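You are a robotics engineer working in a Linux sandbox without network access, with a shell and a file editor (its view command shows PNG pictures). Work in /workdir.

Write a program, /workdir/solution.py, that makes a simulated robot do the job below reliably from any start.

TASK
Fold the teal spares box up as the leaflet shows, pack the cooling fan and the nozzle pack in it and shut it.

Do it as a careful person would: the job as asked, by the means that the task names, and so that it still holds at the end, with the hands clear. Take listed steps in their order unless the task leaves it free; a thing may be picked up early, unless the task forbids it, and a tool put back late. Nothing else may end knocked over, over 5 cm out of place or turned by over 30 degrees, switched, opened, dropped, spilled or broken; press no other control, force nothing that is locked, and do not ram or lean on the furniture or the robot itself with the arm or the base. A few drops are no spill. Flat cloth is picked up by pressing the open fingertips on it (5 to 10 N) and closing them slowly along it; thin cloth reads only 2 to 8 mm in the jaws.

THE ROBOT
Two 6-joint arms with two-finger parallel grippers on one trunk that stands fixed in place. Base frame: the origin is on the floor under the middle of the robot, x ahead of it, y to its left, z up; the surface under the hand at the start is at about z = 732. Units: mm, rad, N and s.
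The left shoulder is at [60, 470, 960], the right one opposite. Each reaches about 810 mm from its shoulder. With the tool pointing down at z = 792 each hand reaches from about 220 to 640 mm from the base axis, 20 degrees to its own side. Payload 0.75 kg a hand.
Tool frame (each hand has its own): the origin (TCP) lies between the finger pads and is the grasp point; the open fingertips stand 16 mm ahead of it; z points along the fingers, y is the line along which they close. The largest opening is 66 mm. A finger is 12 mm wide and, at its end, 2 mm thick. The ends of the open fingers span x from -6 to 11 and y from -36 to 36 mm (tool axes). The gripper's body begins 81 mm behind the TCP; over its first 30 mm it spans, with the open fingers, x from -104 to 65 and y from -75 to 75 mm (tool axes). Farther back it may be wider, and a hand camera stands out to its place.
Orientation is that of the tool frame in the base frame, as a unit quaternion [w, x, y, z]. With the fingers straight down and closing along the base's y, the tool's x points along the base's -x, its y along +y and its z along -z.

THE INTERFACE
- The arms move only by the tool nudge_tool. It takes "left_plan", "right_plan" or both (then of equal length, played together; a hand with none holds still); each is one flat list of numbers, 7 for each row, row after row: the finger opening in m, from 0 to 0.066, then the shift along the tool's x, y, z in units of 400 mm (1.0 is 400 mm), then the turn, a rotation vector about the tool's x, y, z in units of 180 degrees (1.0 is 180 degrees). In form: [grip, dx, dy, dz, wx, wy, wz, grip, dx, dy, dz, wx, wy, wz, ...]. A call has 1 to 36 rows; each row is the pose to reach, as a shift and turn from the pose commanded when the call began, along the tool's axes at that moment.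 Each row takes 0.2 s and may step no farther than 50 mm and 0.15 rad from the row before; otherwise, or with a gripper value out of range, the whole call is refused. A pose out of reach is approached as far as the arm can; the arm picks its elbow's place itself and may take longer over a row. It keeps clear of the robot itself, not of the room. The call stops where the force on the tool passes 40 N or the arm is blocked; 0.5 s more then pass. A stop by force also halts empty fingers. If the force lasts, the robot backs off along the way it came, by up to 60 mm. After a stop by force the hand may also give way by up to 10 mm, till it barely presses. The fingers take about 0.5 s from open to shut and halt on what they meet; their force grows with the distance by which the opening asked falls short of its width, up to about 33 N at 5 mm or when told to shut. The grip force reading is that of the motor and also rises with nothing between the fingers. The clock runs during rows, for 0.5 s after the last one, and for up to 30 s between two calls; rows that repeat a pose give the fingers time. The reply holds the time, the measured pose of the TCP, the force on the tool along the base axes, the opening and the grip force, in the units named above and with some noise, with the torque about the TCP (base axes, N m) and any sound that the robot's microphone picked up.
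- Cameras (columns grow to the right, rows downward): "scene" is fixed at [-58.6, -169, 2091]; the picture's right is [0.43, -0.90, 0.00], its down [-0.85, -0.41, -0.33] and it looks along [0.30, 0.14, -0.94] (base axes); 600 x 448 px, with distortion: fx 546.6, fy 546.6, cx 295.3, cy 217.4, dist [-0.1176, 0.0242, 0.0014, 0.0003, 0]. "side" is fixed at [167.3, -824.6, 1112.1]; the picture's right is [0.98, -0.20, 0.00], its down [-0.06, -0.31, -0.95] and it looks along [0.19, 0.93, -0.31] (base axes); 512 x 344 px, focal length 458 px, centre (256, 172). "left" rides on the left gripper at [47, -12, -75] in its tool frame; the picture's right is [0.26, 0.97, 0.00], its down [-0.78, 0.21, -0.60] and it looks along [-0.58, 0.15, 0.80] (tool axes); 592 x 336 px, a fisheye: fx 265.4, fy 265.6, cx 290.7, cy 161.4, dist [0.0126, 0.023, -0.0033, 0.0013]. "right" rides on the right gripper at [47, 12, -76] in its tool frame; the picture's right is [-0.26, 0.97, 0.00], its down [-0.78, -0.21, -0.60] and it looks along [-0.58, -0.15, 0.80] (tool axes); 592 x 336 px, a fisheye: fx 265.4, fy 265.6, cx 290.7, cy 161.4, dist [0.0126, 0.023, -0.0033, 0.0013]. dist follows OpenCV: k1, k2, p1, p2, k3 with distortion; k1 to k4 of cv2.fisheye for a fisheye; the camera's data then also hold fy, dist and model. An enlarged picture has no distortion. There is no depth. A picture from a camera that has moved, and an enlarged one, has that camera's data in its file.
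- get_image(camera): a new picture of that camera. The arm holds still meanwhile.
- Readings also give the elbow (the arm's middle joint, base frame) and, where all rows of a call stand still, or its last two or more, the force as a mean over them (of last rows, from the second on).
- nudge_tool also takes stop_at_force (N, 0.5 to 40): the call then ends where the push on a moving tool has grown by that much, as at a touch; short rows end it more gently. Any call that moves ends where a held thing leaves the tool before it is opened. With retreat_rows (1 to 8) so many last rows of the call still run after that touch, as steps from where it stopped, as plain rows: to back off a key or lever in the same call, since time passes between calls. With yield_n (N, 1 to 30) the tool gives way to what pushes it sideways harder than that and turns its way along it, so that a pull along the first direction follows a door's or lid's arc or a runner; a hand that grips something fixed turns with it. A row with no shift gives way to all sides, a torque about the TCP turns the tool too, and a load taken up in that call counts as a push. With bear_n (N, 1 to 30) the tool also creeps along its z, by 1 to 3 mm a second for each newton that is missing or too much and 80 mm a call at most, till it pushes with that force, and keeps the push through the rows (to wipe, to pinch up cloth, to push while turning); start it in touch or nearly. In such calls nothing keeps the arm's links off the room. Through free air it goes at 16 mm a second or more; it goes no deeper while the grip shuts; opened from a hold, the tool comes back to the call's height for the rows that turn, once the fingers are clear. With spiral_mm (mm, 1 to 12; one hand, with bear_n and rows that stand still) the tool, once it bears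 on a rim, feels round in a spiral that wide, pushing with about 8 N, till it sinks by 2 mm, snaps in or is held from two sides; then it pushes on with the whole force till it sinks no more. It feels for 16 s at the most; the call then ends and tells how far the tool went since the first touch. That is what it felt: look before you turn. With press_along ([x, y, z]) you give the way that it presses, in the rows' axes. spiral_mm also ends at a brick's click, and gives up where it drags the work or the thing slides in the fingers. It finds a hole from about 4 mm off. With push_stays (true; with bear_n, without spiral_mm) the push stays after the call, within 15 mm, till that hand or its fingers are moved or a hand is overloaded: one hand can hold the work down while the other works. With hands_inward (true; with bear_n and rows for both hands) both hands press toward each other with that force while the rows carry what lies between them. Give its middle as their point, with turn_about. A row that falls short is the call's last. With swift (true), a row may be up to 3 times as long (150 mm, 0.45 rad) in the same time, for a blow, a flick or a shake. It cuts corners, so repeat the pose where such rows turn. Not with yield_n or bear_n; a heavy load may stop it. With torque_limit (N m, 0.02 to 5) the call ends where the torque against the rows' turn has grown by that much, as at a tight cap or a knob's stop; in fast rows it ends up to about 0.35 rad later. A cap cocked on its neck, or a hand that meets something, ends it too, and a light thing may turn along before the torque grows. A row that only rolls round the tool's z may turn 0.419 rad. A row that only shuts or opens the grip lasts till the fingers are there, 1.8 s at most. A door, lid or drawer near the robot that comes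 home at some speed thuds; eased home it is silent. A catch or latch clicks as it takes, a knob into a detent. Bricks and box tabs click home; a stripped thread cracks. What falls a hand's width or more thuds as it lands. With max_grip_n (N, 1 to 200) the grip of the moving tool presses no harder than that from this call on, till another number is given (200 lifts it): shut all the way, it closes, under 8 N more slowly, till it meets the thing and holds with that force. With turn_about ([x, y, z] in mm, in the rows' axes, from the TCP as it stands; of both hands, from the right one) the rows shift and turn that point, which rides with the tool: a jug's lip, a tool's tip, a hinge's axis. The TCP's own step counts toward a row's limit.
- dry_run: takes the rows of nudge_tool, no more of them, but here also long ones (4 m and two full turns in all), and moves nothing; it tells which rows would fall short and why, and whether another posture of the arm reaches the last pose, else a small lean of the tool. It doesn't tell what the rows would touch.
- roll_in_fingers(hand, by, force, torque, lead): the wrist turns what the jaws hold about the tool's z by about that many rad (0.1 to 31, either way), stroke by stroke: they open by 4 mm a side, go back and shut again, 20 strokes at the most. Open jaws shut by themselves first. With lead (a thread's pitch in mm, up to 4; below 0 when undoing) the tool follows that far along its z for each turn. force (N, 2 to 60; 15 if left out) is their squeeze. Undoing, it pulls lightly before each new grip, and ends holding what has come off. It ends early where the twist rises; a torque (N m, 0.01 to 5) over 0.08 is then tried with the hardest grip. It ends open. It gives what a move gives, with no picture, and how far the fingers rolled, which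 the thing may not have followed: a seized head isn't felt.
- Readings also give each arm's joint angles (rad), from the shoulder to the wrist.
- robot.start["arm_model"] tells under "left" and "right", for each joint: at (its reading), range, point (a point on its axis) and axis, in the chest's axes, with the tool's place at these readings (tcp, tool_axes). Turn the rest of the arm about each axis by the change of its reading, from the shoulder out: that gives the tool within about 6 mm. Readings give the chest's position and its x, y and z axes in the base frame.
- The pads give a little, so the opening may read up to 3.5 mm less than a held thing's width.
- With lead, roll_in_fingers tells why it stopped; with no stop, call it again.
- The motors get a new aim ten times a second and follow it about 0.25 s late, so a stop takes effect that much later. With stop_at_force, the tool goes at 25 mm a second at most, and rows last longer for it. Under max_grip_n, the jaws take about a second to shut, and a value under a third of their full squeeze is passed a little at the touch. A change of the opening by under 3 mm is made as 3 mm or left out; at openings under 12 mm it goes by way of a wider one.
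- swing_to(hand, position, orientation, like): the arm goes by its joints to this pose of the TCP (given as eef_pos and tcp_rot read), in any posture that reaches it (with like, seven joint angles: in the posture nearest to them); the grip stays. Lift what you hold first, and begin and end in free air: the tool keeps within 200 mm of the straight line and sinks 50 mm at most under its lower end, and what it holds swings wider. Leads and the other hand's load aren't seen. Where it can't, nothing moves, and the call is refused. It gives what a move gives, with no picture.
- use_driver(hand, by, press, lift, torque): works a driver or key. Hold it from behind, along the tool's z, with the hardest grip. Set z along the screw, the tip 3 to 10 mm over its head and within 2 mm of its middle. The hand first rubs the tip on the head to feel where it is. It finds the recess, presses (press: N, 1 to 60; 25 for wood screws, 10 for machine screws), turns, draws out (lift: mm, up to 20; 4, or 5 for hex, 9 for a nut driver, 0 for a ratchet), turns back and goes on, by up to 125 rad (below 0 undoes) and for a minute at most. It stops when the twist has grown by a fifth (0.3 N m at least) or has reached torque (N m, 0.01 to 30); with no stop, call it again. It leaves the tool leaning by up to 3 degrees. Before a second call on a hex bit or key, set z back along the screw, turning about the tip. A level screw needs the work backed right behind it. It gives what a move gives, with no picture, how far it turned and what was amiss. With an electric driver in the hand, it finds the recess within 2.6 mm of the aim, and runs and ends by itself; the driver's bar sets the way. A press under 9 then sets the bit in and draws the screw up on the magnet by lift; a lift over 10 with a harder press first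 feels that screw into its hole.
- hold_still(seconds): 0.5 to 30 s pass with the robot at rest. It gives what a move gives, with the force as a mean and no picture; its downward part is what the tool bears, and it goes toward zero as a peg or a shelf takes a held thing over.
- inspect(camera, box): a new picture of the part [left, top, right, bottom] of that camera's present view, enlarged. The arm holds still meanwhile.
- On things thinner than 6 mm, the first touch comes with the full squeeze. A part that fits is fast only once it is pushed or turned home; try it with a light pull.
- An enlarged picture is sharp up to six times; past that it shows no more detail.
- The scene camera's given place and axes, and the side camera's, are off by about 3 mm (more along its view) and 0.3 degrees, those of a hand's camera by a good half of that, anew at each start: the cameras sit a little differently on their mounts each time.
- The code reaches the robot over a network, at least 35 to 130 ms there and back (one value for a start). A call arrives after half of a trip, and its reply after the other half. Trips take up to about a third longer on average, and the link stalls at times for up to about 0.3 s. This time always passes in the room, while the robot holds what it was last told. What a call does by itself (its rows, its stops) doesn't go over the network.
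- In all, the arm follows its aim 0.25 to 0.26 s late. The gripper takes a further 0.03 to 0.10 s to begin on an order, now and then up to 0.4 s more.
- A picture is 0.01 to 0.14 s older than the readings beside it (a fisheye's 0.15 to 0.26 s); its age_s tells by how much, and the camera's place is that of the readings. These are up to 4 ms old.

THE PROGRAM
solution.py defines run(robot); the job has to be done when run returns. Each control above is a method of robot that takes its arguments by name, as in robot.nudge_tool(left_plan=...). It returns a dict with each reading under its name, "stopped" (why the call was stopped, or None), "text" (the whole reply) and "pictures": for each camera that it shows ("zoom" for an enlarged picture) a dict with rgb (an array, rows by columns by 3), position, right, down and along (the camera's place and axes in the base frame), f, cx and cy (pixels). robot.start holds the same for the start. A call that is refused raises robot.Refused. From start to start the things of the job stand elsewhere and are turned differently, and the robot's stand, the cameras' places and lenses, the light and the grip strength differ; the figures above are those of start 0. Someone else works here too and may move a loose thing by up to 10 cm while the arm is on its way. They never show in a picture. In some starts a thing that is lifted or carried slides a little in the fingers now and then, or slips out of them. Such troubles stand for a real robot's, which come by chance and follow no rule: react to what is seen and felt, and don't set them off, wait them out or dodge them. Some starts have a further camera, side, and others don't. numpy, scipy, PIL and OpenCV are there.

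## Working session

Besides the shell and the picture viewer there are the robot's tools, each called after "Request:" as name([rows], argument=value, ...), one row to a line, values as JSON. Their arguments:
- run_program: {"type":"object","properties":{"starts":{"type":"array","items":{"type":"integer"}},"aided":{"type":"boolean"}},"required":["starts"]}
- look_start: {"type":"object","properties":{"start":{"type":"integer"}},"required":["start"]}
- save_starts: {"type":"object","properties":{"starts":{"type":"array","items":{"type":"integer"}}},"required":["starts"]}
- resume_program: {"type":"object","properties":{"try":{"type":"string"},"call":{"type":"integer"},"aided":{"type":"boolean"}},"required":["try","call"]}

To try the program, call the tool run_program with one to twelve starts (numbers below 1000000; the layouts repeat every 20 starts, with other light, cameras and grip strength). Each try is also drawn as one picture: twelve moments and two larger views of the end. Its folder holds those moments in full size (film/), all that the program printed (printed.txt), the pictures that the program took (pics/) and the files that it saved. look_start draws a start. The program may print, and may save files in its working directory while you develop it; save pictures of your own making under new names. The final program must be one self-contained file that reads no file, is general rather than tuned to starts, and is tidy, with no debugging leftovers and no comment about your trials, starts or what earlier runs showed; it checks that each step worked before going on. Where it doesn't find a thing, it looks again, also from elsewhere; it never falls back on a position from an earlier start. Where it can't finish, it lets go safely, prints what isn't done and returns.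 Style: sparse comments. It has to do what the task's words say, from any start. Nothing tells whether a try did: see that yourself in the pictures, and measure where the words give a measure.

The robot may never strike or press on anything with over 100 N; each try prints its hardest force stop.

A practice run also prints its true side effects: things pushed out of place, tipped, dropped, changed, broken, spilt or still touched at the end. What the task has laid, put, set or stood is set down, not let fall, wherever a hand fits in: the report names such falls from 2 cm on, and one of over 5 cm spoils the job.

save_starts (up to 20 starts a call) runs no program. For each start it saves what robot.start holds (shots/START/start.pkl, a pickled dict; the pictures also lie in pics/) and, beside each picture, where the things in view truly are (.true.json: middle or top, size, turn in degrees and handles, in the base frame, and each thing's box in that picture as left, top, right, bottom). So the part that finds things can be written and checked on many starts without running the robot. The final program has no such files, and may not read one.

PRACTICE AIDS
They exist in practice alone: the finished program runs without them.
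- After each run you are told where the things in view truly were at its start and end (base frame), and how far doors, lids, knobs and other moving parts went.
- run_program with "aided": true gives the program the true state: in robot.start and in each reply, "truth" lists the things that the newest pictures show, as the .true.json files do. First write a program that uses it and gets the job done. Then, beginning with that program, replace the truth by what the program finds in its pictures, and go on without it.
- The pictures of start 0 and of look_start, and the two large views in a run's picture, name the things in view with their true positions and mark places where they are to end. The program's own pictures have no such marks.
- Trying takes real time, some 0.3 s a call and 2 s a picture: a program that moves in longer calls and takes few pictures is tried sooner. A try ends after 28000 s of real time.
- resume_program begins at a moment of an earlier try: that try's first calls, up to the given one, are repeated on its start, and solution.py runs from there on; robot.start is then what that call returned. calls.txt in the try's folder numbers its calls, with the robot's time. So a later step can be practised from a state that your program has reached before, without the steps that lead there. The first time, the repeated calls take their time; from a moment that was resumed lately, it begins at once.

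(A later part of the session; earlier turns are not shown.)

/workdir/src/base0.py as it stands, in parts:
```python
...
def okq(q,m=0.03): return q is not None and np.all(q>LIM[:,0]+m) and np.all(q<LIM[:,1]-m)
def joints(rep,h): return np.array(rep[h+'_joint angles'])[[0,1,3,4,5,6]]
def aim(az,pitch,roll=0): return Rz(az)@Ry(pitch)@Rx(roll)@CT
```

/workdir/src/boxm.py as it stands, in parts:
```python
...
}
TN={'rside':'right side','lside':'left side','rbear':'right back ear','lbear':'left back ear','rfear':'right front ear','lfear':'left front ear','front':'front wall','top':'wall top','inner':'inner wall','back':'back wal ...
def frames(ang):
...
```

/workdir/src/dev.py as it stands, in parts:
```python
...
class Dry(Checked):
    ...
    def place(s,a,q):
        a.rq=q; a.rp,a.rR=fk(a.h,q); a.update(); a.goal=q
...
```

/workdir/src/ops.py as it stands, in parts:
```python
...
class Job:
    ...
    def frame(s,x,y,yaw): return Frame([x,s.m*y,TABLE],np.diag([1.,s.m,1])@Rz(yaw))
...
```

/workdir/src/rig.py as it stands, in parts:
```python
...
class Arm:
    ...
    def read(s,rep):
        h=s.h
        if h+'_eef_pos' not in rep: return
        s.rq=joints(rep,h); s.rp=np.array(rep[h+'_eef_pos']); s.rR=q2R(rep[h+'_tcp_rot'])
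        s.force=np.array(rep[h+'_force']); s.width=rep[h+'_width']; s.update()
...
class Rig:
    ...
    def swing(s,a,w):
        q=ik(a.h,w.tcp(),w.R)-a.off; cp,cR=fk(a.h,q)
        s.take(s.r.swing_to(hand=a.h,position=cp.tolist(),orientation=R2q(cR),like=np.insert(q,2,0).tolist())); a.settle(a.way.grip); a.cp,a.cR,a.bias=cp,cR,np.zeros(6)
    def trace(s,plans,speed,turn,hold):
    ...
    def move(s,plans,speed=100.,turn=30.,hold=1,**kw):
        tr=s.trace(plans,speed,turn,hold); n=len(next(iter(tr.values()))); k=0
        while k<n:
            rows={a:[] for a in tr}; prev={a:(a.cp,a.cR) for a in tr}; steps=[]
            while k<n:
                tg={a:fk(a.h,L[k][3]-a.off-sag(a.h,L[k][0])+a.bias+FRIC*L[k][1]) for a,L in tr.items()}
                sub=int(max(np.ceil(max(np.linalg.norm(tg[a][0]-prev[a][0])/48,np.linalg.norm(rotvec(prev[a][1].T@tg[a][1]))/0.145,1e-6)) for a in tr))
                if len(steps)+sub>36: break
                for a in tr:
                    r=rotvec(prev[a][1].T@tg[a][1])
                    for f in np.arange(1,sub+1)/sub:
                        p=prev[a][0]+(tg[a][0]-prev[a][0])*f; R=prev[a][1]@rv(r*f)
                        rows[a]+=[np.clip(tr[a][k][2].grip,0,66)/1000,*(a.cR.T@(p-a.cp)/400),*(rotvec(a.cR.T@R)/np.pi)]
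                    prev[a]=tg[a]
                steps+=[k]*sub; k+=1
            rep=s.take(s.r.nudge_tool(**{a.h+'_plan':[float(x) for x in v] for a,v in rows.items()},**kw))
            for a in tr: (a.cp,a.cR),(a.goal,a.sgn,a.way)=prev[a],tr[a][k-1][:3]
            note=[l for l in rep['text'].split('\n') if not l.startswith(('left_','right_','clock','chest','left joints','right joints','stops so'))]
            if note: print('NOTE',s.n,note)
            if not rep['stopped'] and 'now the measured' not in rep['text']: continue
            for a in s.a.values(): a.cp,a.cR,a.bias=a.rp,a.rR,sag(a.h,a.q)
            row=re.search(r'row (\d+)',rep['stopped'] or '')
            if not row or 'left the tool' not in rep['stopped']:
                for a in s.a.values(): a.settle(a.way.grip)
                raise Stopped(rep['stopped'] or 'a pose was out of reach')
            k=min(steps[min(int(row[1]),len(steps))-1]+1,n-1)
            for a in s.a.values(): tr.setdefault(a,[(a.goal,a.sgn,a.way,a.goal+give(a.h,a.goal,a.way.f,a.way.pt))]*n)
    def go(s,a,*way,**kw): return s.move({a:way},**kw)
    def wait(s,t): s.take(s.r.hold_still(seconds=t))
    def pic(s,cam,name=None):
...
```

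View /workdir/v/a.png

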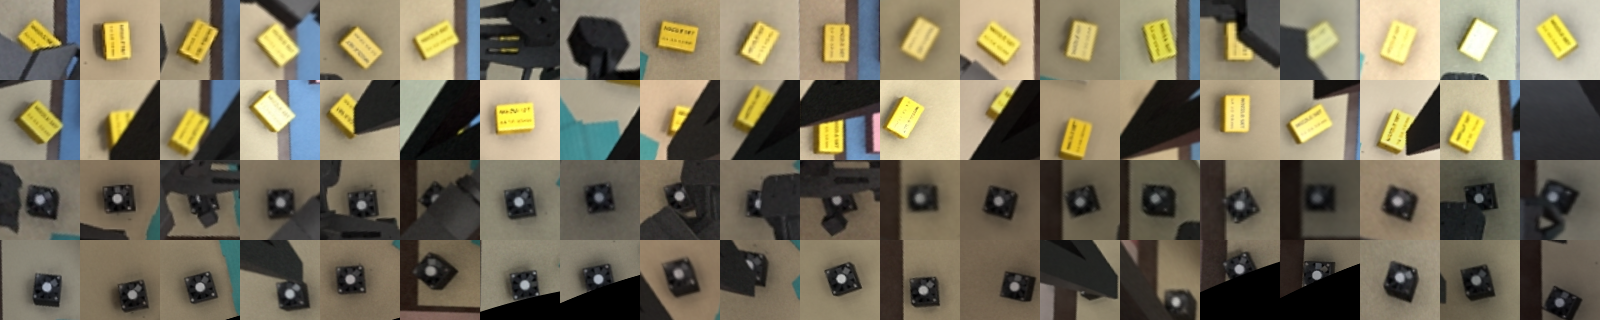

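```bash
mkdir -p /workdir/fin && cd /workdir/fin && cat > p1.py <<'E'
"""Fold the teal spares box, pack the cooling fan and the nozzle pack in it, and shut it.

Lengths are in mm, forces in N, angles in degrees. The box's frame has u across the box, v toward
its lid and z up; it is mirrored where the lid lies to the left, and the arms then swap parts.
"""
import re
from itertools import product

import cv2
import numpy as np
from scipy.optimize import least_squares
from scipy.spatial.transform import Rotation

TABLE = 732.0
EYE = np.eye(3)
X, Y, Z = EYE


class Failed(Exception):
    """A move did not come off; its step may be tried again."""


class GaveUp(Exception):
    """The job cannot go on."""


# Geometry

def cs(angle):
    return np.cos(np.radians(angle)), np.sin(np.radians(angle))


def Rx(angle):
    c, s = cs(angle)
    return np.array([[1, 0, 0], [0, c, -s], [0, s, c]])


def Ry(angle):
    c, s = cs(angle)
    return np.array([[c, 0, s], [0, 1, 0], [-s, 0, c]])


def Rz(angle):
    c, s = cs(angle)
    return np.array([[c, -s, 0], [s, c, 0], [0, 0, 1]])


def rot(vector):
    return Rotation.from_rotvec(np.radians(vector)).as_matrix()


def rotvec(R):
    return np.degrees(Rotation.from_matrix(R).as_rotvec())


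def atan2(y, x):
    return np.degrees(np.arctan2(y, x))


def acos(x):
    return np.degrees(np.arccos(np.clip(x, -1, 1)))


def wrap(angle):
    return (angle + 180) % 360 - 180


def norm(vectors):
    return np.linalg.norm(vectors, axis=-1)


def unit(vectors):
    return vectors / (norm(vectors)[..., None] + 1e-9)


def block(xs, ys, zs):
    return np.array(list(product(xs, ys, zs)), float)


def aim(heading, pitch, roll=0):
    """Tool axes with the fingers pointing toward heading and down by pitch."""
    return Rz(heading) @ Ry(pitch) @ Rx(roll) @ Ry(90)


TIP = (2.5, 0, 16)
HEEL = (8.5, 0, 16)


class Pose:
    """The tool's own point at p, its axes R, its opening, and the force it is to exert."""

    def __init__(self, p, R, grip, force=(0, 0, 0), point=TIP):
        flip = np.array([1, np.sign(np.linalg.det(R)), 1])
        self.p, self.force = np.array(p, float), np.array(force, float)
        self.R, self.grip, self.point = R * flip, grip, flip * point
        self.tcp = self.p - self.R @ self.point

    def but(self, shift=(0, 0, 0), grip=None, force=(0, 0, 0)):
        return Pose(self.p + shift, self.R, self.grip if grip is None else grip, force, self.point)

    def toward(self, other, share):
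        def mix(a, b):
            return a + (b - a) * share
        return Pose(mix(self.p, other.p), self.R @ rot(rotvec(self.R.T @ other.R) * share),
                    mix(self.grip, other.grip), mix(self.force, other.force), mix(self.point, other.point))


class Frame:
    def __init__(self, origin, axes):
        self.origin, self.axes = np.array(origin, float), axes

    def at(self, points):
        return self.origin + np.asarray(points) @ self.axes.T

    def local(self, points):
        return (points - self.origin) @ self.axes

    def sub(self, origin=(0, 0, 0), axes=EYE):
        return Frame(self.at(origin), self.axes @ axes)

    def about(self, centre, axes):
        return self.sub(centre, axes).sub(-np.array(centre))

    def pose(self, p, R, grip, force=(0, 0, 0), point=TIP):
        return Pose(self.at(p), self.axes @ R, grip, self.axes @ force, point)


# The arms

UPPER, UPPER_BEND, FOREARM, WRIST = 305.85, 11.227, 300.0, 199.7
LIMITS = np.array([[-175, -104, 2, -175, -105, -175], [175, 70, 178, 175, 126, 175]])
FRICTION = np.array([0.13, 1.2, 0.36, 0.1, 0.12, 0.2])
STIFFNESS = np.array([2970, 7330, 4010, 436, 908, 175])  # N mm per degree
PLATE_FRONT, PLATE_TOP = 178, 833
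HAND_PARTS = [block((-25, 25), (-75, 75), (-81, -104)),
              block((20, 65), (-25, 25), (-74, -105)),
              block((-108, -25), (-24, 24), (-98, -140)),
              block((-32, 32), (-32, 32), (-104, -225))]


class Arm:
    def __init__(self, name, reply):
        self.name = name
        self.sign = -1 if name == 'left' else 1
        self.shoulder = np.array([60.0, -470 * self.sign, 960])
        self.offsets, self.mount, self.heading, self.lift = np.zeros((4, 6))
        self.read(reply)
        self.order = self.read_p, self.read_R
        self.settle(66)

    def read(self, reply):
        if self.name + '_eef_pos' in reply:
            self.read_q = np.degrees(reply[self.name + '_joint angles'])[[0, 1, 3, 4, 5, 6]]
            self.read_p = np.array(reply[self.name + '_eef_pos'])
            self.read_R = Rotation.from_quat(np.roll(reply[self.name + '_tcp_rot'], -1)).as_matrix()
            self.width = reply[self.name + '_width']

    @property
    def q(self):
        return self.read_q + self.offsets

    @property
    def tip(self):
        return Frame(*self.tool(self.q)).at(TIP)

    def settle(self, grip):
        """Take the measured pose as the one that the next move starts from."""
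        self.goal_q, self.goal = self.q, Pose(self.tip, self.tool(self.q)[1], grip)

    def links(self, q):
        base = Rz(self.sign * q[0])
        elbow = self.shoulder + base @ Ry(q[1] + UPPER_BEND) @ Z * UPPER
        forearm = base @ Ry(q[1] + q[2] - 90)
        wrist = elbow + forearm[:, 0] * FOREARM
        R = forearm @ Rx(self.sign * q[3]) @ Ry(q[4]) @ Rx(self.sign * q[5]) @ Ry(90)
        return base, elbow, forearm, wrist, R

    def tool(self, q):
        *_, wrist, R = self.links(q)
        return wrist + R[:, 2] * WRIST, R

    def spare_reach(self, pose):
        return UPPER + FOREARM - norm(pose.tcp - pose.R[:, 2] * WRIST - self.shoulder)

    def solve(self, pose):
        w = pose.tcp - pose.R[:, 2] * WRIST - self.shoulder
        span, heading = norm(w), atan2(w[1], w[0])
        q1 = acos(w[2] / span) - acos((UPPER**2 + span**2 - FOREARM**2) / (2 * UPPER * span)) - UPPER_BEND
        q2 = 180 - acos((UPPER**2 + FOREARM**2 - span**2) / (2 * UPPER * FOREARM)) + UPPER_BEND
        M = (Rz(heading) @ Ry(q1 + q2 - 90)).T @ pose.R @ Ry(-90)
        return np.array([self.sign * heading, q1, q2, self.sign * atan2(M[1, 0], -M[2, 0]),
                         acos(M[0, 0]), self.sign * atan2(M[0, 1], M[0, 2])])

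    def joint_room(self, q):
        return min((q - self.offsets - LIMITS[0]).min(), (LIMITS[1] - q + self.offsets).min())

    def sag(self, q):
        """How far the joints sink under the arm's own weight."""
        base, elbow, _, wrist, R = self.links(q)
        mass = np.array([0.8, 1.1, 1.1])
        out = np.array([self.shoulder + (elbow - self.shoulder) * 0.68, elbow + (wrist - elbow) * 0.55,
                        wrist + R[:, 2] * 80]) @ base[:, 0]
        return np.array([0, 1.324e-3 * mass @ (out - self.shoulder @ base[:, 0]),
                         0.687e-3 * mass[1:] @ (out[1:] - elbow @ base[:, 0]), 0, 0, 0])

    def give(self, q, pose):
        """How far the joints must be asked beyond q to exert the pose's force."""
        base, elbow, forearm, wrist, R = self.links(q)
        axes = [self.sign * Z, base[:, 1], base[:, 1], self.sign * forearm[:, 0],
                (forearm @ Rx(self.sign * q[3]))[:, 1], self.sign * R[:, 2]]
        levers = pose.p - np.array([self.shoulder, self.shoulder, elbow, wrist, wrist, wrist])
        return np.cross(axes, levers) @ pose.force / STIFFNESS

    def ease(self, path):
        """How far a path keeps from full stretch, a straight wrist, the joints' ends and the robot's plate."""
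        between = [a.toward(b, share) for a, b in zip(path, path[1:]) if np.abs(a.R - b.R).max() > 0.2
                   for share in (0.25, 0.5, 0.75)]
        least = 5
        for pose in path + between:
            q, hand = self.solve(pose), Frame(pose.tcp, pose.R).at(np.vstack(HAND_PARTS))
            plate = np.maximum(hand[:, 0] - PLATE_FRONT, hand[:, 2] - PLATE_TOP).min()
            least = min(least, self.spare_reach(pose) / 2 - 6, q[4] - 14, self.joint_room(q) - 4, plate / 2 - 9)
        return least

    def choose(self, path, *options):
        """The easiest of the paths that the options give; each option's first value is preferred."""
        def merit(choice):
            return self.ease(path(*choice)) - 0.04 * sum(abs(c - o[0]) for c, o in zip(choice, options))
        return max(product(*options), key=merit)

    def fingers(self):
        inner = self.width / 2
        finger = np.r_[block((-3, 8), (inner, inner + 3), (16,)), block((-24, 26), (inner, inner + 26), (-45, -81))]
        return [Frame(*self.tool(self.q)).at(finger * (1, side, 1)) for side in (1, -1)]

    def solids(self):
        base, elbow, forearm, wrist, R = self.links(self.q)
        upper = Frame(self.shoulder, base @ Ry(self.q[1] + UPPER_BEND))
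        return self.fingers() + [Frame(*self.tool(self.q)).at(part) for part in HAND_PARTS] + [
            Frame(elbow, forearm).at(block((-30, FOREARM + 25), (-36, 36), (-30, 30))),
            upper.at(block((-60, 40), (-45, 45), (-40, UPPER + 30)))]


class Rig:
    """Plays paths of poses, allowing for the joints' offsets, sag, friction and give."""

    def __init__(self, robot):
        self.robot = robot
        self.arms = [Arm(name, robot.start) for name in ('left', 'right')]
        self.clicks = 0

    def call(self, control, **arguments):
        try:
            reply = getattr(self.robot, control)(**arguments)
        except self.robot.Refused as refusal:
            raise Failed(f'{control} was refused: {refusal}') from None
        for arm in self.arms:
            arm.read(reply)
        self.clicks += ' '.join(re.findall(r'heard:.*', reply['text'])).count('click')
        return reply

    def wait(self, seconds):
        self.call('hold_still', seconds=seconds)

    def swing(self, arm, pose):
        q = arm.solve(pose) - arm.offsets
        p, R = arm.tool(q)
        self.call('swing_to', hand=arm.name, position=p.tolist(), like=np.radians(np.insert(q, 2, 0)).tolist(),
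                  orientation=np.roll(Rotation.from_matrix(R).as_quat(), 1).tolist())
        arm.settle(arm.goal.grip)
        arm.order, arm.lift = (p, R), np.zeros(6)

    @staticmethod
    def sample(paths, speed, turn, hold):
        """Each arm's poses, one for every row."""
        count = max(map(len, paths.values()))
        paths = {arm: [arm.goal, *path] + [path[-1]] * (count - len(path)) for arm, path in paths.items()}
        times = [max(max(norm(b.tcp - a.tcp + (b.R - a.R) @ TIP) / speed, norm(rotvec(a.R.T @ b.R)) / turn,
                         abs(b.grip - a.grip) / 100, norm(b.force - a.force) / 25, 1e-3)
                     for a, b in (path[k:k + 2] for path in paths.values())) for k in range(count)]
        ends = np.r_[0, np.cumsum(times)]
        rows = int(np.ceil(ends[-1] / 0.2))
        places = np.interp(np.arange(1, rows + hold + 1) / rows * ends[-1], ends, range(count + 1))
        legs = np.minimum(places.astype(int), count - 1)
        return {arm: [path[k].toward(path[k + 1], place - k) for k, place in zip(legs, places)]
                for arm, path in paths.items()}

    @staticmethod
    def trace(arm, poses):
        """For each pose: itself, its joint angles, the joints' way of travel and the angles to ask for."""
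        heading, last, steps = arm.heading, arm.q + arm.give(arm.goal_q, arm.goal), []
        for pose in poses:
            q = arm.solve(pose)
            if arm.spare_reach(pose) < 0.5 or arm.joint_room(q) < 1:
                raise Failed(f'the {arm.name} hand cannot reach {pose.p.round()}')
            wanted = q + arm.give(q, pose)
            moving = np.abs(wanted - last) > 0.07
            heading, last = np.where(moving, np.sign(wanted - last), heading), np.where(moving, wanted, last)
            steps.append((pose, q, heading, wanted - arm.offsets - arm.sag(q) + FRICTION * heading))
        return steps

    @staticmethod
    def rows(traces, first):
        """As many rows as one call takes, from a step on, and the step that each row belongs to."""
        rows, last, owners = {arm: [] for arm in traces}, {arm: arm.order for arm in traces}, []
        for k in range(first, min(map(len, traces.values()))):
            ends = {arm: arm.tool(steps[k][3] + arm.lift) for arm, steps in traces.items()}
            moves = {arm: (p - last[arm][0], rotvec(last[arm][1].T @ R)) for arm, (p, R) in ends.items()}
            parts = 1 + int(max(max(norm(shift) / 48, norm(turn) / 8.3) for shift, turn in moves.values()))
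            if owners and len(owners) + parts > 36:
                break
            for (arm, (shift, turn)), share in product(moves.items(), np.arange(1, parts + 1) / parts):
                (p, R), origin = last[arm], Frame(*arm.order)
                rows[arm] += [np.clip(traces[arm][k][0].grip, 0, 66) / 1000, *origin.local(p + shift * share) / 400,
                              *rotvec(origin.axes.T @ R @ rot(turn * share)) / 180]
            last, owners = ends, owners + [k] * parts
        return rows, last, owners

    def move(self, paths, speed=100, turn=30, hold=1, **options):
        traces = {arm: self.trace(arm, poses) for arm, poses in self.sample(paths, speed, turn, hold).items()}
        count, done = min(map(len, traces.values())), 0
        for _ in range(count + 3):
            rows, orders, owners = self.rows(traces, done)
            plans = {arm.name + '_plan': [float(x) for x in row] for arm, row in rows.items()}
            reply = self.call('nudge_tool', **plans, **options)
            for arm, steps in traces.items():
                arm.order, (arm.goal, arm.goal_q, arm.heading, _) = orders[arm], steps[owners[-1]]
            done, stop = owners[-1] + 1, reply['stopped']
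            if stop:
                # After a stop the motors hold the measured pose and bear the arms' weight by themselves.
                for arm in self.arms:
                    arm.order, arm.lift = (arm.read_p, arm.read_R), arm.sag(arm.q)
                row = re.search(r'row (\d+).*left the tool', stop)
                if not row:
                    self.abort(stop)
                done = min(owners[min(int(row[1]), len(owners)) - 1] + 1, count - 1)
                for arm in self.arms:
                    traces.setdefault(arm, self.trace(arm, [arm.goal]) * count)
            elif 'out of reach' in reply['text']:
                for arm in traces:
                    if f'{arm.name} hand out of reach' in reply['text']:
                        arm.order = arm.tool(arm.read_q - arm.sag(arm.q) + arm.lift)
                self.abort('a pose was out of reach')
            if done == count:
                return
        self.abort('a move kept stopping')

    def abort(self, why):
        for arm in self.arms:
            arm.settle(arm.goal.grip)
        raise Failed(why)

    def go(self, arm, *path, **options):
        self.move({arm: path}, **options)


E
cat > p2.py <<'E'
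# The box

def both_halves(half):
    return half + [(-u, v) for u, v in reversed(half)]


def mirrored(outline, su, sv=1):
    return [(su * u, sv * v) for u, v in outline]


SIDE = [(86.5, -68.8), (139.4, -68.8), (139.4, 68.8), (86.5, 68.8)]
EAR = [(90, 68.3), (137.8, 68.3), (137.8, 108.3), (128.2, 128.1), (90, 128.1)]
WING = [(82, 131.2), (90.9, 133), (100.2, 138.6), (109.2, 149), (126.5, 180.3), (126.5, 233.3), (82, 250.5)]
ENDS = {1: 'near', -1: 'far'}
# Each panel's parent, the (u, v) that leads square onto its crease, and its outline in the flat blank.
PANELS = {
    'base': (None, None, both_halves([(86.5, -71.6), (86.5, 71.6)])),
    'front wall': ('base', (0, -71.6), both_halves([(88, -124.6), (86.5, -71.6)])),
    'wall top': ('front wall', (0, -124.6), both_halves([(84, -131.3), (84, -124.6)])),
    'inner wall': ('wall top', (0, -131.3), both_halves([(80.7, -182.7), (83.8, -131.3)])),
    'back wall': ('base', (0, 71.6), both_halves([(86.5, 71.6), (86.5, 124.6)])),
    'lid': ('back wall', (0, 124.6), both_halves([(82.6, 124.6), (82.6, 257.6)])),
    'flap': ('lid', (0, 257.6), both_halves([(77, 257.6), (65.3, 302)])),
    **{f'{end} side': ('base', (su * 86.5, 0), mirrored(SIDE, su)) for su, end in ENDS.items()},
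    **{f'{end} front ear': (f'{end} side', (0, -68.3), mirrored(EAR, su, -1)) for su, end in ENDS.items()},
    **{f'{end} back ear': (f'{end} side', (0, 68.3), mirrored(EAR, su)) for su, end in ENDS.items()},
    **{f'{end} wing': ('lid', (su * 82, 0), mirrored(WING, su)) for su, end in ENDS.items()}}
NAMES = list(PANELS)
HALF_CARD = 1.5


def panel_frames(angles):
    frames = {'base': Frame((0, 0, HALF_CARD), EYE)}
    for name, angle in zip(NAMES[1:], angles):
        parent, (u, v), _ = PANELS[name]
        frames[name] = frames[parent].about((u, v, 0), Rx(angle * np.sign(v)) if v else Ry(-angle * np.sign(u)))
    return frames


def family(name):
    return [name] + [member for child in NAMES if PANELS[child][0] == name for member in family(child)]


def card_model():
    """The panels as slabs (planes, and which of them are teal), and points along their edges."""
    planes, teal = np.tile([0, 0, 1, -HALF_CARD], (len(NAMES), 9, 1)), np.ones((len(NAMES), 9), bool)
    edges = []
    for i, name in enumerate(NAMES):
        outline = np.array([(u, v, 0) for u, v in PANELS[name][2]])
        creases = [np.array([*crease, 0]) for other, (parent, crease, _) in PANELS.items()
                   if parent and name in (other, parent)]
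        planes[i, 0, 2] = -1
        for k, (a, b) in enumerate(zip(outline, np.roll(outline, -1, 0))):
            along = unit(b - a)
            out = np.cross(along, Z) * np.sign(np.cross(along, Z) @ (a - outline.mean(0)))
            planes[i, k + 2] = [*out, -out @ a]
            teal[i, k + 2] = any(max(abs((end - c) @ unit(c)) for end in (a, b)) < 1 for c in creases)
            edges += [(i, *(a + along * s + Z * face), *along)
                      for s in np.arange(2.5, norm(b - a) - 2, 4.5) for face in (HALF_CARD, -HALF_CARD)]
    edges = np.array(edges)
    return planes, teal, edges[:, 0].astype(int), edges[:, 1:4], edges[:, 4:]


PLANES, PLANE_IS_TEAL, EDGE_PANEL, EDGE_POINT, EDGE_ALONG = card_model()


class Box:
    """A state of the box: x, y and heading in the job's own coordinates, then the creases' angles."""

    def __init__(self, state, mirror):
        self.state, self.mirror = np.array(state, float), mirror
        self.place = self.state[:3]
        self.frame = Frame((state[0], mirror * state[1], TABLE), np.diag([1, mirror, 1]) @ Rz(state[2]))
        frames = panel_frames(self.state[3:]).values()
        self.origins = self.frame.at([frame.origin for frame in frames])
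        self.axes = self.frame.axes @ np.array([frame.axes for frame in frames])

    def __getitem__(self, name):
        return self.state[2 + NAMES.index(name)]

    def moved(self, place):
        return Box([*place, *self.state[3:]], self.mirror)

    def bent(self, angles):
        return Box([*self.place, *(angles.get(name, self[name]) for name in NAMES[1:])], self.mirror)

    def outlines(self):
        return [Frame(origin, axes).at([(u, v, 0) for u, v in outline])
                for origin, axes, (_, _, outline) in zip(self.origins, self.axes, PANELS.values())]

    def edge_points(self, which=slice(None), ahead=0):
        panel, points = EDGE_PANEL[which], EDGE_POINT[which] + ahead * EDGE_ALONG[which]
        return self.origins[panel] + np.einsum('nij,nj->ni', self.axes[panel], points)

    def shows_teal(self, eye, targets):
        """Whether each ray from the eye meets a teal face first."""
        normals = np.einsum('pij,pkj->pki', self.axes, PLANES[..., :3])
        gaps = np.einsum('pki,pi->pk', normals, self.origins - eye) - PLANES[..., 3]
        rates = (unit(targets - eye) @ normals.reshape(-1, 3).T).reshape(-1, *gaps.shape) + 1e-9
        depths = gaps / rates
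        entries = np.where(rates < 0, depths, 0)
        entry = entries.max(2)
        entry[entry > np.where(rates > 0, depths, np.inf).min(2)] = np.inf
        rays, first = np.arange(len(targets)), entry.argmin(1)
        return np.isfinite(entry[rays, first]) & PLANE_IS_TEAL[first, entries[rays, first].argmax(1)]


# Seeing

def tealness(rgb):
    return (rgb[..., 1] - rgb[..., 0]) / (rgb.mean(-1) + 12)


class View:
    """A picture, moved by a correction of its camera's place, with what the arms hide blanked out."""

    def __init__(self, picture, correction, hidden=(), margin=8):
        self.picture = picture
        self.eye = correction.at(picture['position'])
        self.axes = np.array([picture[axis] for axis in ('right', 'down', 'along')]) @ correction.axes.T
        self.rgb = cv2.GaussianBlur(picture['rgb'].astype(np.float32), (0, 0), 0.7)
        mask = np.zeros(self.rgb.shape[:2], np.uint8)
        for solid in hidden:
            if picture.get('model') == 'fisheye' or norm(unit(solid - self.eye) - self.axes[2]).min() < 0.8:
                cv2.fillConvexPoly(mask, cv2.convexHull(self.project(solid).clip(-9999, 9999).astype(np.int32)), 1)
        self.rgb[cv2.dilate(mask, np.ones((2 * margin + 1,) * 2, np.uint8)) > 0] = np.nan

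    def correction(self, slip):
        """The camera's slip (a shift, then a turn about itself) as a motion of the whole frame."""
        return Frame(slip[:3], EYE).about(self.eye, rot(slip[3:]))

    def project(self, points, slip=None):
        if slip is not None:
            points = self.correction(slip).local(points)
        x, y, z = np.moveaxis((points - self.eye) @ self.axes.T, -1, 0)
        lens, k = self.picture, self.picture.get('dist')
        if lens.get('model') == 'fisheye':
            radius = np.hypot(x, y) + 1e-9
            angle = np.arctan2(radius, z)
            scale = angle * np.polyval([*k[3::-1], 1], angle**2) / radius
            a, b = x * scale, y * scale
        else:
            a, b = x / z, y / z
            if k is not None:
                r2 = np.minimum(a * a + b * b, 1.5)
                scale = np.polyval([k[4], k[1], k[0], 1], r2)
                a, b = (a * scale + 2 * k[2] * a * b + k[3] * (r2 + 2 * a * a),
                        b * scale + 2 * k[3] * a * b + k[2] * (r2 + 2 * b * b))
        return np.stack([lens['cx'] + lens['f'] * a, lens['cy'] + lens.get('fy', lens['f']) * b], -1)

    def colours(self, pixels):
        pixels = pixels.astype(np.float32)
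        return cv2.remap(self.rgb, pixels[..., 0], pixels[..., 1], cv2.INTER_LINEAR, borderValue=(np.nan,) * 3)

    def from_above(self, low, high, cell, height=0):
        """A map of a level plane: each cell's place and colour."""
        x, y = np.meshgrid(np.arange(low[0], high[0], cell), np.arange(low[1], high[1], cell))
        places = np.dstack([x, y, np.full(x.shape, TABLE + height)])
        return places[..., :2], self.colours(self.project(places))


def match_edges(view, box, reach, slip=None, which=None):
    """The teal borders that the box should show, and where within reach (pixels) the picture has them."""
    which = np.arange(len(EDGE_PANEL)) if which is None else which
    eye = view.eye if slip is None else view.eye + slip[:3]
    points = box.edge_points(which)
    along = box.edge_points(which, 1) - points
    across = np.cross(unit(points - eye), along)
    keep = (norm(across) > 0.35) & np.isfinite(view.colours(view.project(points, slip)[None])[0, :, 0])
    across = unit(across) * norm(points - eye)[:, None] / view.picture['f']
    teal = np.zeros((4, len(which)), bool)
    teal[:, keep] = [box.shows_teal(eye, (points + k * across)[keep]) for k in (-2, -0.3, 0.3, 2)]
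    keep &= (teal[0] == teal[1]) & (teal[1] != teal[2]) & (teal[2] == teal[3])
    if not keep.any():
        return which[keep], np.zeros((0, 2)), np.zeros((0, 2)), keep[keep]
    which, points, along = which[keep], points[keep], along[keep]
    pixels = view.project(points, slip)
    normals = unit(view.project(points + along, slip) - pixels)[:, ::-1] * (1, -1)
    outward = view.project(points + (across * np.where(teal[0], 1, -1)[:, None])[keep], slip) - pixels
    normals *= np.sign((normals * outward).sum(1))[:, None]
    steps = np.arange(-reach - 3, reach + 3.1, 0.5)
    rgb = view.colours(pixels[:, None] + normals[:, None] * steps[:, None])
    level = np.clip((tealness(rgb) - 0.08) / 0.3, 0, 1)
    drop = np.nan_to_num(level[:, 2:-10] - level[:, 10:-2])
    best = np.argmax(drop * (1 - 0.3 * np.abs(steps[6:-6]) / reach), 1)
    rows, near = np.arange(len(best))[:, None], best[:, None] + np.arange(12)
    slope = np.nan_to_num(np.diff(rgb[..., 0] - rgb[..., 1]))[rows, near].clip(1e-3) ** 2
    offsets = (slope * (steps[near] + 0.25)).sum(1) / slope.sum(1)
    return which, pixels + normals * offsets[:, None], normals, drop[rows[:, 0], best] > 0.55


def fit(view, box, prior, spread, reaches):
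    """Fit the box's state and the camera's slip to a picture, each as far as its spread lets it."""
    values, free, split = np.r_[box.state, np.zeros(6)], spread > 0, len(box.state)

    def errors(x, sample):
        values[free] = x
        pixels = view.project(Box(values[:split], box.mirror).edge_points(which[sample]), values[split:])
        return ((pixels - targets[sample]) * normals[sample]).sum(1)

    def cost(x, noise):
        e = errors(x, found) / noise
        return np.r_[np.sign(e) * np.sqrt(np.log1p(e * e)), (x - prior[free]) / spread[free]]

    for reach in reaches:
        which, targets, normals, found = match_edges(view, Box(values[:split], box.mirror), reach, values[split:])
        if found.sum() < 12:
            return box, np.zeros(6), 0.0
        best = least_squares(cost, values[free], args=(max(reach / 4, 1),), x_scale='jac', max_nfev=15).x
        close = np.abs(errors(best, found)) < 1.5
    return Box(values[:split], box.mirror), values[split:], close.sum() / (len(found) + 20)


def scan(view, box, name, low=0, high=112):
    """The box with one crease at the angle that agrees best with the picture."""
    which = np.flatnonzero(np.isin(EDGE_PANEL, [NAMES.index(member) for member in family(name)]))

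    def agreement(candidate):
        found = match_edges(view, candidate, 3, which=which)[3]
        return found.sum() - 0.45 * len(found)

    step = 1.2 if 'lid' in family(name) else 4
    return max((box.bent({name: angle}) for angle in np.arange(low, high, step)), key=agreement)


def search(view, box, span, turns, cell=4):
    """The place within span, and the turn, at which the box's outline covers the most teal."""
    half = 330 // cell
    reach = span + half * cell
    places, rgb = view.from_above(box.frame.origin - reach, box.frame.origin + reach + 1, cell)
    evidence = np.nan_to_num(np.clip((tealness(rgb) - 0.23) / 0.15, -1, 1))
    results = []
    for turn in turns:
        stamp = np.zeros((2 * half + 1,) * 2, np.uint8)
        for corners in box.moved(box.place + (0, 0, turn)).outlines():
            shadow = view.eye + (corners - view.eye) * (view.eye[2] - TABLE) / (view.eye[2] - corners[:, 2:])
            cv2.fillConvexPoly(stamp, (((shadow - box.frame.origin)[:, :2] / cell + half) * 16).astype(np.int32), 1,
                               shift=4)
        _, score, _, (i, j) = cv2.minMaxLoc(cv2.matchTemplate(evidence, stamp.astype(np.float32), cv2.TM_CCORR))
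        x, y = places[j + half, i + half]
        results.append((score, (x, box.mirror * y, box.place[2] + turn)))
    return box.moved(max(results)[1])


def stands_out(feature, size, cell):
    """For each cell of a map: by how much a rectangle there outdoes its rim, and at which heading."""
    known = np.isfinite(feature).astype(np.float32)
    feature = np.nan_to_num(feature).astype(np.float32)
    half = int((np.hypot(*size[:2]) / 2 + 10) / cell)
    grid = np.dstack(np.meshgrid(*[np.arange(-half, half + 1) * cell] * 2))
    headings = np.arange(0, 90 if size[0] == size[1] else 180, 6)

    def mean(mask):
        kernel = mask.astype(np.float32) / mask.sum()
        share = cv2.filter2D(known, -1, kernel, borderType=cv2.BORDER_CONSTANT)
        return np.where(share > 0.6, cv2.filter2D(feature, -1, kernel) / (share + 1e-6), np.nan)

    scores = []
    for heading in headings:
        local = grid @ Rz(heading)[:2, :2]
        beyond = np.abs(local) - np.array(size[:2]) / 2
        rims = np.sort([mean((np.abs(beyond[..., k] - 6) <= 4) & (beyond[..., 1 - k] < 0) & (local[..., k] * s > 0))
                        for k in (0, 1) for s in (1, -1)], 0)
        band = (beyond.max(2) < 0) & (beyond.max(2) > -10)
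        scores.append(np.nan_to_num(mean(band) - rims[2:].mean(0), nan=-1))
    return np.max(scores, 0), headings[np.argmax(scores, 0)]


def blackness(rgb):
    return -np.log(rgb.max(-1) + 10) - 2 * tealness(rgb).clip(0.1)


def yellowness(rgb):
    return np.log((rgb[..., :2].min(-1) - 0.5 * rgb[..., 2]).clip(0) + 30)


class Thing:
    def __init__(self, name, size, feature, contrast):
        self.name, self.size, self.feature, self.contrast = name, size, feature, contrast
        self.place, self.heading = None, 0

    def find(self, view, low, high, cell, allowed=None):
        places, rgb = view.from_above(low, high, cell, self.size[2] / 2)
        score, headings = stands_out(self.feature(rgb), self.size, cell)
        if allowed is not None:
            score[~allowed(places)] = -1
        best = np.unravel_index(score.argmax(), score.shape)
        if score[best] > self.contrast:
            self.place, self.heading = np.array([*places[best], TABLE]), headings[best]
        return score[best] > self.contrast


E
```

```text
(no output)
```

```bash
cd /workdir && for r in 025 031 036 037 040 042; do echo == $r; grep -v "^TIGHT\|^NOTE" runs/${r}_start12/printed.txt | cut -c1-175 | head -24; done; cat runs/042_start12/solution.py | tail -8 | cut -c1-250
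```

```text
== 025
start 112 [410.8  26.3 158.7]  {'rside': 82, 'lside': 79, 'rbear': 96, 'lbear': 95, 'rfear': 97, 'lfear': 96} F [ 0 -1  0] [-6  0 -1] B [1 1 1] [-3 -5 -1]
grabbed 115 [410.9  25.4 158.8]  {'lside': 92} F [ 0 -1 -1] [3 1 2] B [ 0 -1  0] [-3 -6  0]
2.0
tilted 116 [407.6  21.6 159.3] 11 {'back': 8, 'lid': 3} F [ 0 -1 -1] [3 1 2] B [ 1  0 -1] [-2 -5 -2]
under 118 [407.8  21.3 159.2] 11 {} F [ 2 -1 -3] [-6 -1 -3] B [ 1  1 -1] [-3 -6 -4]
down 119 [410.   22.4 158.3]  {'front': 12, 'top': 7, 'inner': 6, 'back': 0, 'lid': 0} F [ 2 -1 -3] [-4 -2 -4] B [0 3 0] [ 0  1 10]
arc 120 [409.3  21.9 158.6]  {'front': 52, 'top': 8} F [ 1  0 -2] [-4 -1 -3] B [0 4 0] [0 3 9]
arc 121 [409.1  21.9 158.7]  {'front': 82} F [ 1  0 -1] [-2 -2 -3] B [0 4 0] [ 0  3 11]
over 122 [409.1  21.9 158.7]  {'front': 90} F [ 2 -2 -2] [ 4 -2  2] B [0 4 0] [ 0  1 10]
over 123 [409.1  21.8 158.7]  {'top': 13, 'inner': 11} F [ 0 -3  0] [ 6 -3  4] B [0 4 0] [ 0  1 11]
over 124 [409.1  21.8 158.7]  {'top': 32, 'inner': 13} F [-1  0  4] [ 5 -4  8] B [0 4 0] [-1 -1 10]
over 125 [409.1  21.8 158.7]  {'rfear': 98, 'top': 54} F [-2  4 10] [ 5 -1  9] B [0 4 0] [-1 -1 11]
over 126 [409.2  21.9 158.7]  {'rside': 87, 'front': 86, 'top': 82} F [-3  6 12] [ 5 -2 14] B [0 4 0] [ 0 -1  9]
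rest 130 [409.3  21.9 158.6]  {'rside': 83, 'rfear': 94, 'front': 49, 'top': 47, 'inner': 2} F [ 1  0 -2] [-5  1 -2] B [0 4 0] [ 0  1 11]
SAVED raised 131
behind 132 [409.3  21.9 158.6]  {} F [ 2 -1 -1] [-2 -1  1] B [0 4 0] [-1  0 12]
up 134 [409.3  21.7 158.6]  {'front': 76, 'top': 52} F [ 1 -2  0] [ 3 -2  2] B [0 4 0] [-1  1 11]
over 135 [409.2  21.7 158.6]  {'rfear': 99, 'front': 91, 'top': 64, 'inner': 7} F [-1 -3  2] [ 6 -4  4] B [0 4 0] [-1  0 12]
flat 136 [409.2  21.8 158.6]  {'rside': 85, 'top': 68, 'inner': 16} F [-4 -5  5] [ 5 -5  5] B [0 4 0] [ 0  0 12]
down 139 [409.2  21.8 158.6]  {'rside': 88, 'rfear': 95, 'top': 72, 'inner': 46} F [-5 -2  7] [ 1 -1  6] B [0 4 0] [ 0 -1 11]
near 140 [409.1  20.8 159.1]  {'rside': 90, 'rfear': 90, 'lfear': 91, 'top': 98, 'inner': 59} F [-5  0  7] [ 5 -3  8] B [-1  4  0] [-3 -1 13]
pinch 141 [408.1  21.8 159.1]  {'lfear': 90, 'front': 89, 'top': 95, 'inner': 65} F [-4  5  7] [-8  5 -1] B [1 4 0] [ 0 -3 12]
20.4
pinch 142 [407.9  21.8 159.1]  {'inner': 67} F [-3  5  6] [-1  3  6] B [1 4 0] [-1 -3 11]
== 031
start 132 [409.3  21.9 158.6]  {'rside': 83, 'lside': 92, 'rbear': 96, 'lbear': 94, 'rfear': 94, 'lfear': 96, 'front': 49, 'top': 47, 'inner': 2} F [ 1 -1 -2] [-5  0 -2] B [0 
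down 135 41.8 2.4 [89.8, 70.6, 50.0] [18.   6.1 34.3] [-3.2 -2.6  5.8]
a 137 34.0 1.8 [89.9, 84.8, 58.7] [14.9  6.6 20.5] [-2.1 -0.8  5.8]
b 138 28.6 1.9 [88.8, 96.5, 61.2] [12.   5.1  8.6] [-2.2 -2.   4.6]
SAVED b 138
c 139 25.8 9.1 [88.9, 96.2, 63.9] [10.9  5.2  7.7] [0.5 2.1 9. ]
SAVED c 139
pinch 140 21.8 10.1 [88.8, 85.7, 79.0] [9.  4.6 8. ] [ 5.3  7.3 -2.7]
pinch 141 18.0 10.2 [88.9, 77.9, 91.0] [6.8 4.  8.7] [ 3.   4.7 -2.3]
pinch 142 13.6 8.7 [89.5, 71.0, 103.1] [5.1 4.1 8.1] [ 1.9 -1.7 11.3]
pinch 143 8.5 21.2 [89.9, 70.5, 109.6] [2.7 4.4 7.5] [ 0.5  0.2 11.6]
open 145 26.2 0.4 [89.6, 69.8, 105.7] [3.1 0.5 2.6] [-0.6 -1.1  4.9]
== 036
start 140 [409.4  21.6 158.7]  {'rside': 90, 'lside': 91, 'rbear': 96, 'lbear': 94, 'rfear': 90, 'front': 89, 'top': 96, 'inner': 64} F [-3  0  2] [-2  1 10] B [-1  4  0] [ 0 
ready 141 25.5 9.5 [88.9 95.3 65.1] tab v,z [-46.71, 3.11] [9.  1.8 8. ] [ 6.7  7.2 -4.6] 281.6
to5.0 142 8.5 19.2 [ 90.   70.8 109.4] tab v,z [-65.46, 2.3] [1.2 1.8 9.6] [ 0.9  3.5 -2.3] 283.7
to17.0 143 17.3 0.0 [ 89.8  69.8 108.5] tab v,z [-63.7, 2.47] [2.7 1.6 5.8] [-1.7 -2.   2. ] 285.3
SAVED st 143
to0.0 145 9.9 6.5 [ 89.8  69.6 108.6] tab v,z [-63.61, 2.49] [ 1.7  0.5 23.1] [-0.8 -1.1  0.5] 288.3
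slide 146 10.2 8.3 [ 89.8  69.6 108.7] tab v,z [-63.71, 2.49] [ 2.3 -1.5 14.4] [1.4 3.2 9.9] 290.1
slide 147 10.2 8.3 [ 89.9  69.6 108.8] tab v,z [-63.8, 2.47] [ 2.1 -1.1  6.3] [-2.  -2.2 11.9] 291.6
to17.0 148 17.3 0.1 [ 89.8  69.6 108.7] tab v,z [-63.71, 2.49] [2.5 0.1 3.9] [-2.  -2.3  1.6] 293.1
to0.0 150 8.8 13.1 [ 90.  70. 110.] tab v,z [-65.3, 2.39] [ 1.5  0.5 21.1] [ 0.6  4.1 -0.2] 296.4
slide 151 8.8 13.7 [ 89.7  80.3 100. ] tab v,z [-65.28, 1.26] [ 1.8  0.2 18.6] [-2.  -2.6 17.4] 298.4
slide 152 8.8 13.2 [ 89.7  80.4 100. ] tab v,z [-65.37, 1.25] [ 1.7  1.1 11.9] [-2.5 -0.5 18. ] 299.8
to17.0 153 17.0 0.0 [89.6 80.  99.1] tab v,z [-64.15, 1.32] [3.9 2.1 4.4] [-1.7 -1.5  2.1] 301.4
to0.0 155 8.8 14.2 [89.7 80.6 99.8] tab v,z [-65.37, 1.23] [ 1.3  0.3 21.4] [-1.5 -0.2  0.3] 304.6
slide 156 8.8 15.0 [89.6 80.6 99.8] tab v,z [-65.37, 1.24] [ 1.9 -2.6 18. ] [ 3.5  6.8 18.3] 307.0
slide 157 8.8 15.5 [89.7 80.7 99.7] tab v,z [-65.37, 1.22] [ 1.8 -3.2  8. ] [-0.1  0.4 20.2] 308.4
to17.0 158 16.7 0.1 [89.6 80.3 98.8] tab v,z [-64.14, 1.29] [ 2.3 -0.7  3.7] [-0.6 -3.1  1.6] 310.0
== 037
start 159 [406.8  23.7 159.4]  {'rside': 89, 'lside': 91, 'rbear': 96, 'lbear': 94, 'rfear': 90, 'front': 90, 'top': 80, 'inner': 99} F [0 0 0] [ 2 -2  2] B [0 0 0] [ 2  2 15]
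up 161 23.8 0.0 [89.6 80.3 98.8] tab v,z [-64.14, 1.29] [ 5.2  8.1 78.8] [-0.   0.4 -3.3] 313.6
sw 163 23.8 0.0 [89.6 80.3 98.8] tab v,z [-64.14, 1.29] [ 4.5  3.8 82. ] [-1.9 -5.4  0.1] 317.6
at 164 49.6 0.1 [89.6 80.3 98.8] tab v,z [-64.14, 1.29] [ 5.4  7.4 54.9] [1.1 0.3 1.4] 319.6
press 165 49.6 0.1 [89.7 80.4 98.7] tab v,z [-64.14, 1.26] [ 5.6  7.  53.6] [ 0.5  2.9 12.6] 321.2
press 166 50.3 0.9 [89.5 84.  95.2] tab v,z [-64.17, 0.87] [ 5.1  5.8 53.1] [-0.9  1.7 13. ] 322.8
press 167 50.7 1.9 [89.5 89.8 89.5] tab v,z [-64.22, 0.19] [ 5.1  5.8 52.4] [ 2.7 10.1 20.1] 324.4
off 169 49.6 0.1 [89.5 90.3 88.9] tab v,z [-64.13, 0.14] [ 7.1  7.2 93.2] [ 0.7  0.9 -2.3] 332.6
SAVED locked 169
== 040
start 170 [405.4  24.7 159.4]  {'rside': 89, 'lside': 91, 'rbear': 96, 'lbear': 93, 'rfear': 90, 'front': 90, 'top': 90, 'inner': 89} F [ 1  0 -2] [-1  0 -3] B [1 2 2] [-2 -2 
grabbed 173 [405.7  23.  159.5]  {'inner': 90} F [0 1 0] [ 1 -2  1] B [2 2 3] [ 0 -2 -2]
8.5
tilted 176 [419.9  14.6 180.2] 21 {'back': -1} F [ 0  0 -1] [-2  3 -3] B [ 2  1 -3] [0 1 1]
grip 179 [419.9  13.8 180.4] 21 {'flap': 7} F [ 0 -1  0] [-2  2 -3] B [ 1  0 -2] [2 0 2]
2.0
down 180 [419.3   4.3 180.3] 3 {'lid': 12, 'flap': -1} F [ 2 -4 -1] [-3  1 12] B [ 1  1 -1] [ 0  1 -3]
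arc 181 [419.8   4.1 180.7] 1 {'flap': -4} F [ 2 -4 -1] [-3  3 12] B [-1  3  0] [5 3 0]
arc 182 [419.9   4.2 180.9]  {'back': 89, 'lid': 8, 'flap': -9} F [ 2 -4 -1] [-3  2 12] B [-1  2  3] [5 8 0]
held 183 [419.4   4.3 180.7]  {'back': 90, 'lid': 7} F [ 2 -4 -1] [-2  1 12] B [-1  1  3] [3 5 1]
rest 185 [418.8   4.1 180.6]  {'lid': 0, 'flap': 1} F [ 3 -4 -1] [-1  1 12] B [ 1  0 -3] [1 0 2]
SAVED back 185
grip 189 [418.7   4.3 180.5]  {'back': 42} F [ 3 -4 -1] [-1  0 12] B [ 0  0 -1] [-4 -4  0]
2.0
turn 190 [418.4   4.3 180.4]  {'back': 45, 'rwing': 48} F [ 3 -4 -1] [-2  1 12] B [ 1  2 -2] [1 2 0]
2.0
turn 191 [418.6   4.2 180.4]  {'rwing': 101, 'flap': -2} F [ 3 -4 -1] [-2  1 12] B [ 1  1 -2] [7 5 3]
2.0
rest 193 [418.8   4.6 180.8]  {'back': 43, 'lid': -2, 'rwing': 57} F [ 3 -4 -1] [-2  0 13] B [0 0 1] [-3 -2 -2]
ready 194 [418.8   4.6 180.8]  {} F [ 3 -4 -1] [-1 -1 12] B [ 2  1 -3] [2 2 1]
SAVED ready1 194
push 195 [423.8   6.2 184.8]  {'back': 44} F [ 2 -5 -1] [-1  1 12] B [ 4  1 -5] [7 3 3]
push 196 [427.1   7.8 187.3]  {'back': 40, 'lid': 3, 'rwing': 66} F [ 2 -6 -2] [-2  0 12] B [ 5 -1 -3] [8 4 6]
push 197 [429.6   8.9 189.3]  {'back': 36, 'lid': 7, 'rwing': 76} F [ 1 -7 -2] [-1  1 12] B [ 5 -1 -3] [9 3 4]
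== 042
start 186 [418.9   4.  180.7]  {'rside': 89, 'lside': 91, 'rbear': 96, 'lbear': 93, 'front': 90, 'top': 90, 'inner': 90, 'back': 42} F [ 3 -4 -1] [-2  1 12] B [ 1  0 -3] [1 0 
SAVED back 189
grip 192 [418.7   4.6 180.4]  {'top': 89, 'lid': -1} F [ 3 -6 -3] [-3  5 16] B [-1  0  2] [ 1  1 -1]
2.0
turn 193 [418.5   5.1 180.3]  {'back': 47, 'rwing': 49} F [ 3 -7 -3] [-1  3 17] B [0 2 0] [6 9 7]
2.0
turn 194 [418.6   5.6 180.4]  {'back': 44, 'lid': 1, 'rwing': 101, 'flap': -3} F [ 3 -7 -3] [-2  2 19] B [ 2  3 -1] [7 8 8]
2.0
rest 196 [419.3   6.5 180.3]  {'back': 43, 'lid': -2, 'rwing': 57, 'flap': -2} F [ 3 -8 -3] [-1  3 18] B [1 1 0] [-3 -2 -3]
ready 197 [419.2   6.5 180.3]  {} F [ 3 -8 -3] [-2  3 18] B [ 2  1 -3] [2 2 3]
push 198 [419.2   6.8 180.5]  {'back': 41, 'lid': 0, 'rwing': 135} F [ 3 -8 -3] [-2  3 17] B [ 5 -1 -3] [5 2 1]
pinch 199 [419.5   6.8 180.9]  {'rwing': 157, 'flap': 0} F [ 3 -9 -3] [-2  2 18] B [ 4  0 -4] [8 2 2]
19.4
held 200 [419.8   7.1 181.2]  {} F [ 2 -9 -3] [-1  3 16] B [ 3 -1 -3] [5 1 2]
rest 201 [419.8   7.2 181.2]  {'rwing': 93, 'flap': 1} F [ 2 -9 -3] [ 0  1 18] B [ 0  1 -1] [-3 -2 -3]
grip 204 [419.8   7.3 181.2]  {} F [ 2 -9 -3] [-1  2 17] B [-1  0 -1] [6 3 3]
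2.0
turn 205 [419.8   7.3 181.1]  {'back': 42, 'lid': 2, 'lwing': 48} F [ 3 -9 -3] [-1  3 18] B [-1  1 -2] [-7 -2 -2]
2.0
turn 206 [419.6   7.3 181.2]  {'lwing': 100} F [ 2 -9 -3] [-1  1 18] B [ 0  1 -1] [-5 -1  0]
2.0
rest 208 [419.3   7.2 181. ]  {'lid': 0, 'lwing': 56} F [ 3 -9 -3] [ 0  2 19] B [-1  0 -2] [-6 -2 -2]
ready 209 [419.2   7.3 181. ]  {} F [ 3 -9 -3] [-1  3 18] B [-1 -1 -1] [7 2 1]
push 210 [418.1   6.2 180. ]  {'back': 40, 'lwing': 135} F [ 4 -8 -3] [-1  1 18] B [-4  4  0] [-9 -3 -2]
import sys; sys.path.insert(0,'/workdir/src')
from dev import *; from lid import *
def run(robot):
    g=Checked(robot); g.load('040_start12/back'); s=j=Lid(g)
    g.zoom('scene',[400,-60,782],170); j.look('start')
    g.go(j.F,j.clasp(j.box,30),j.clasp(j.box,30,90)); j.look()
    j.press(j.F,j.box,0,-10,(90,100,80,110),(68,64,76),force=20,over=90); g.save('back')
    j.fold_wing(1); j.fold_wing(-1); g.save('wings'); j.fold_flap(); g.save('flap');  g.zoom('scene',j.box.P(0,100,50),200,'l2')
```

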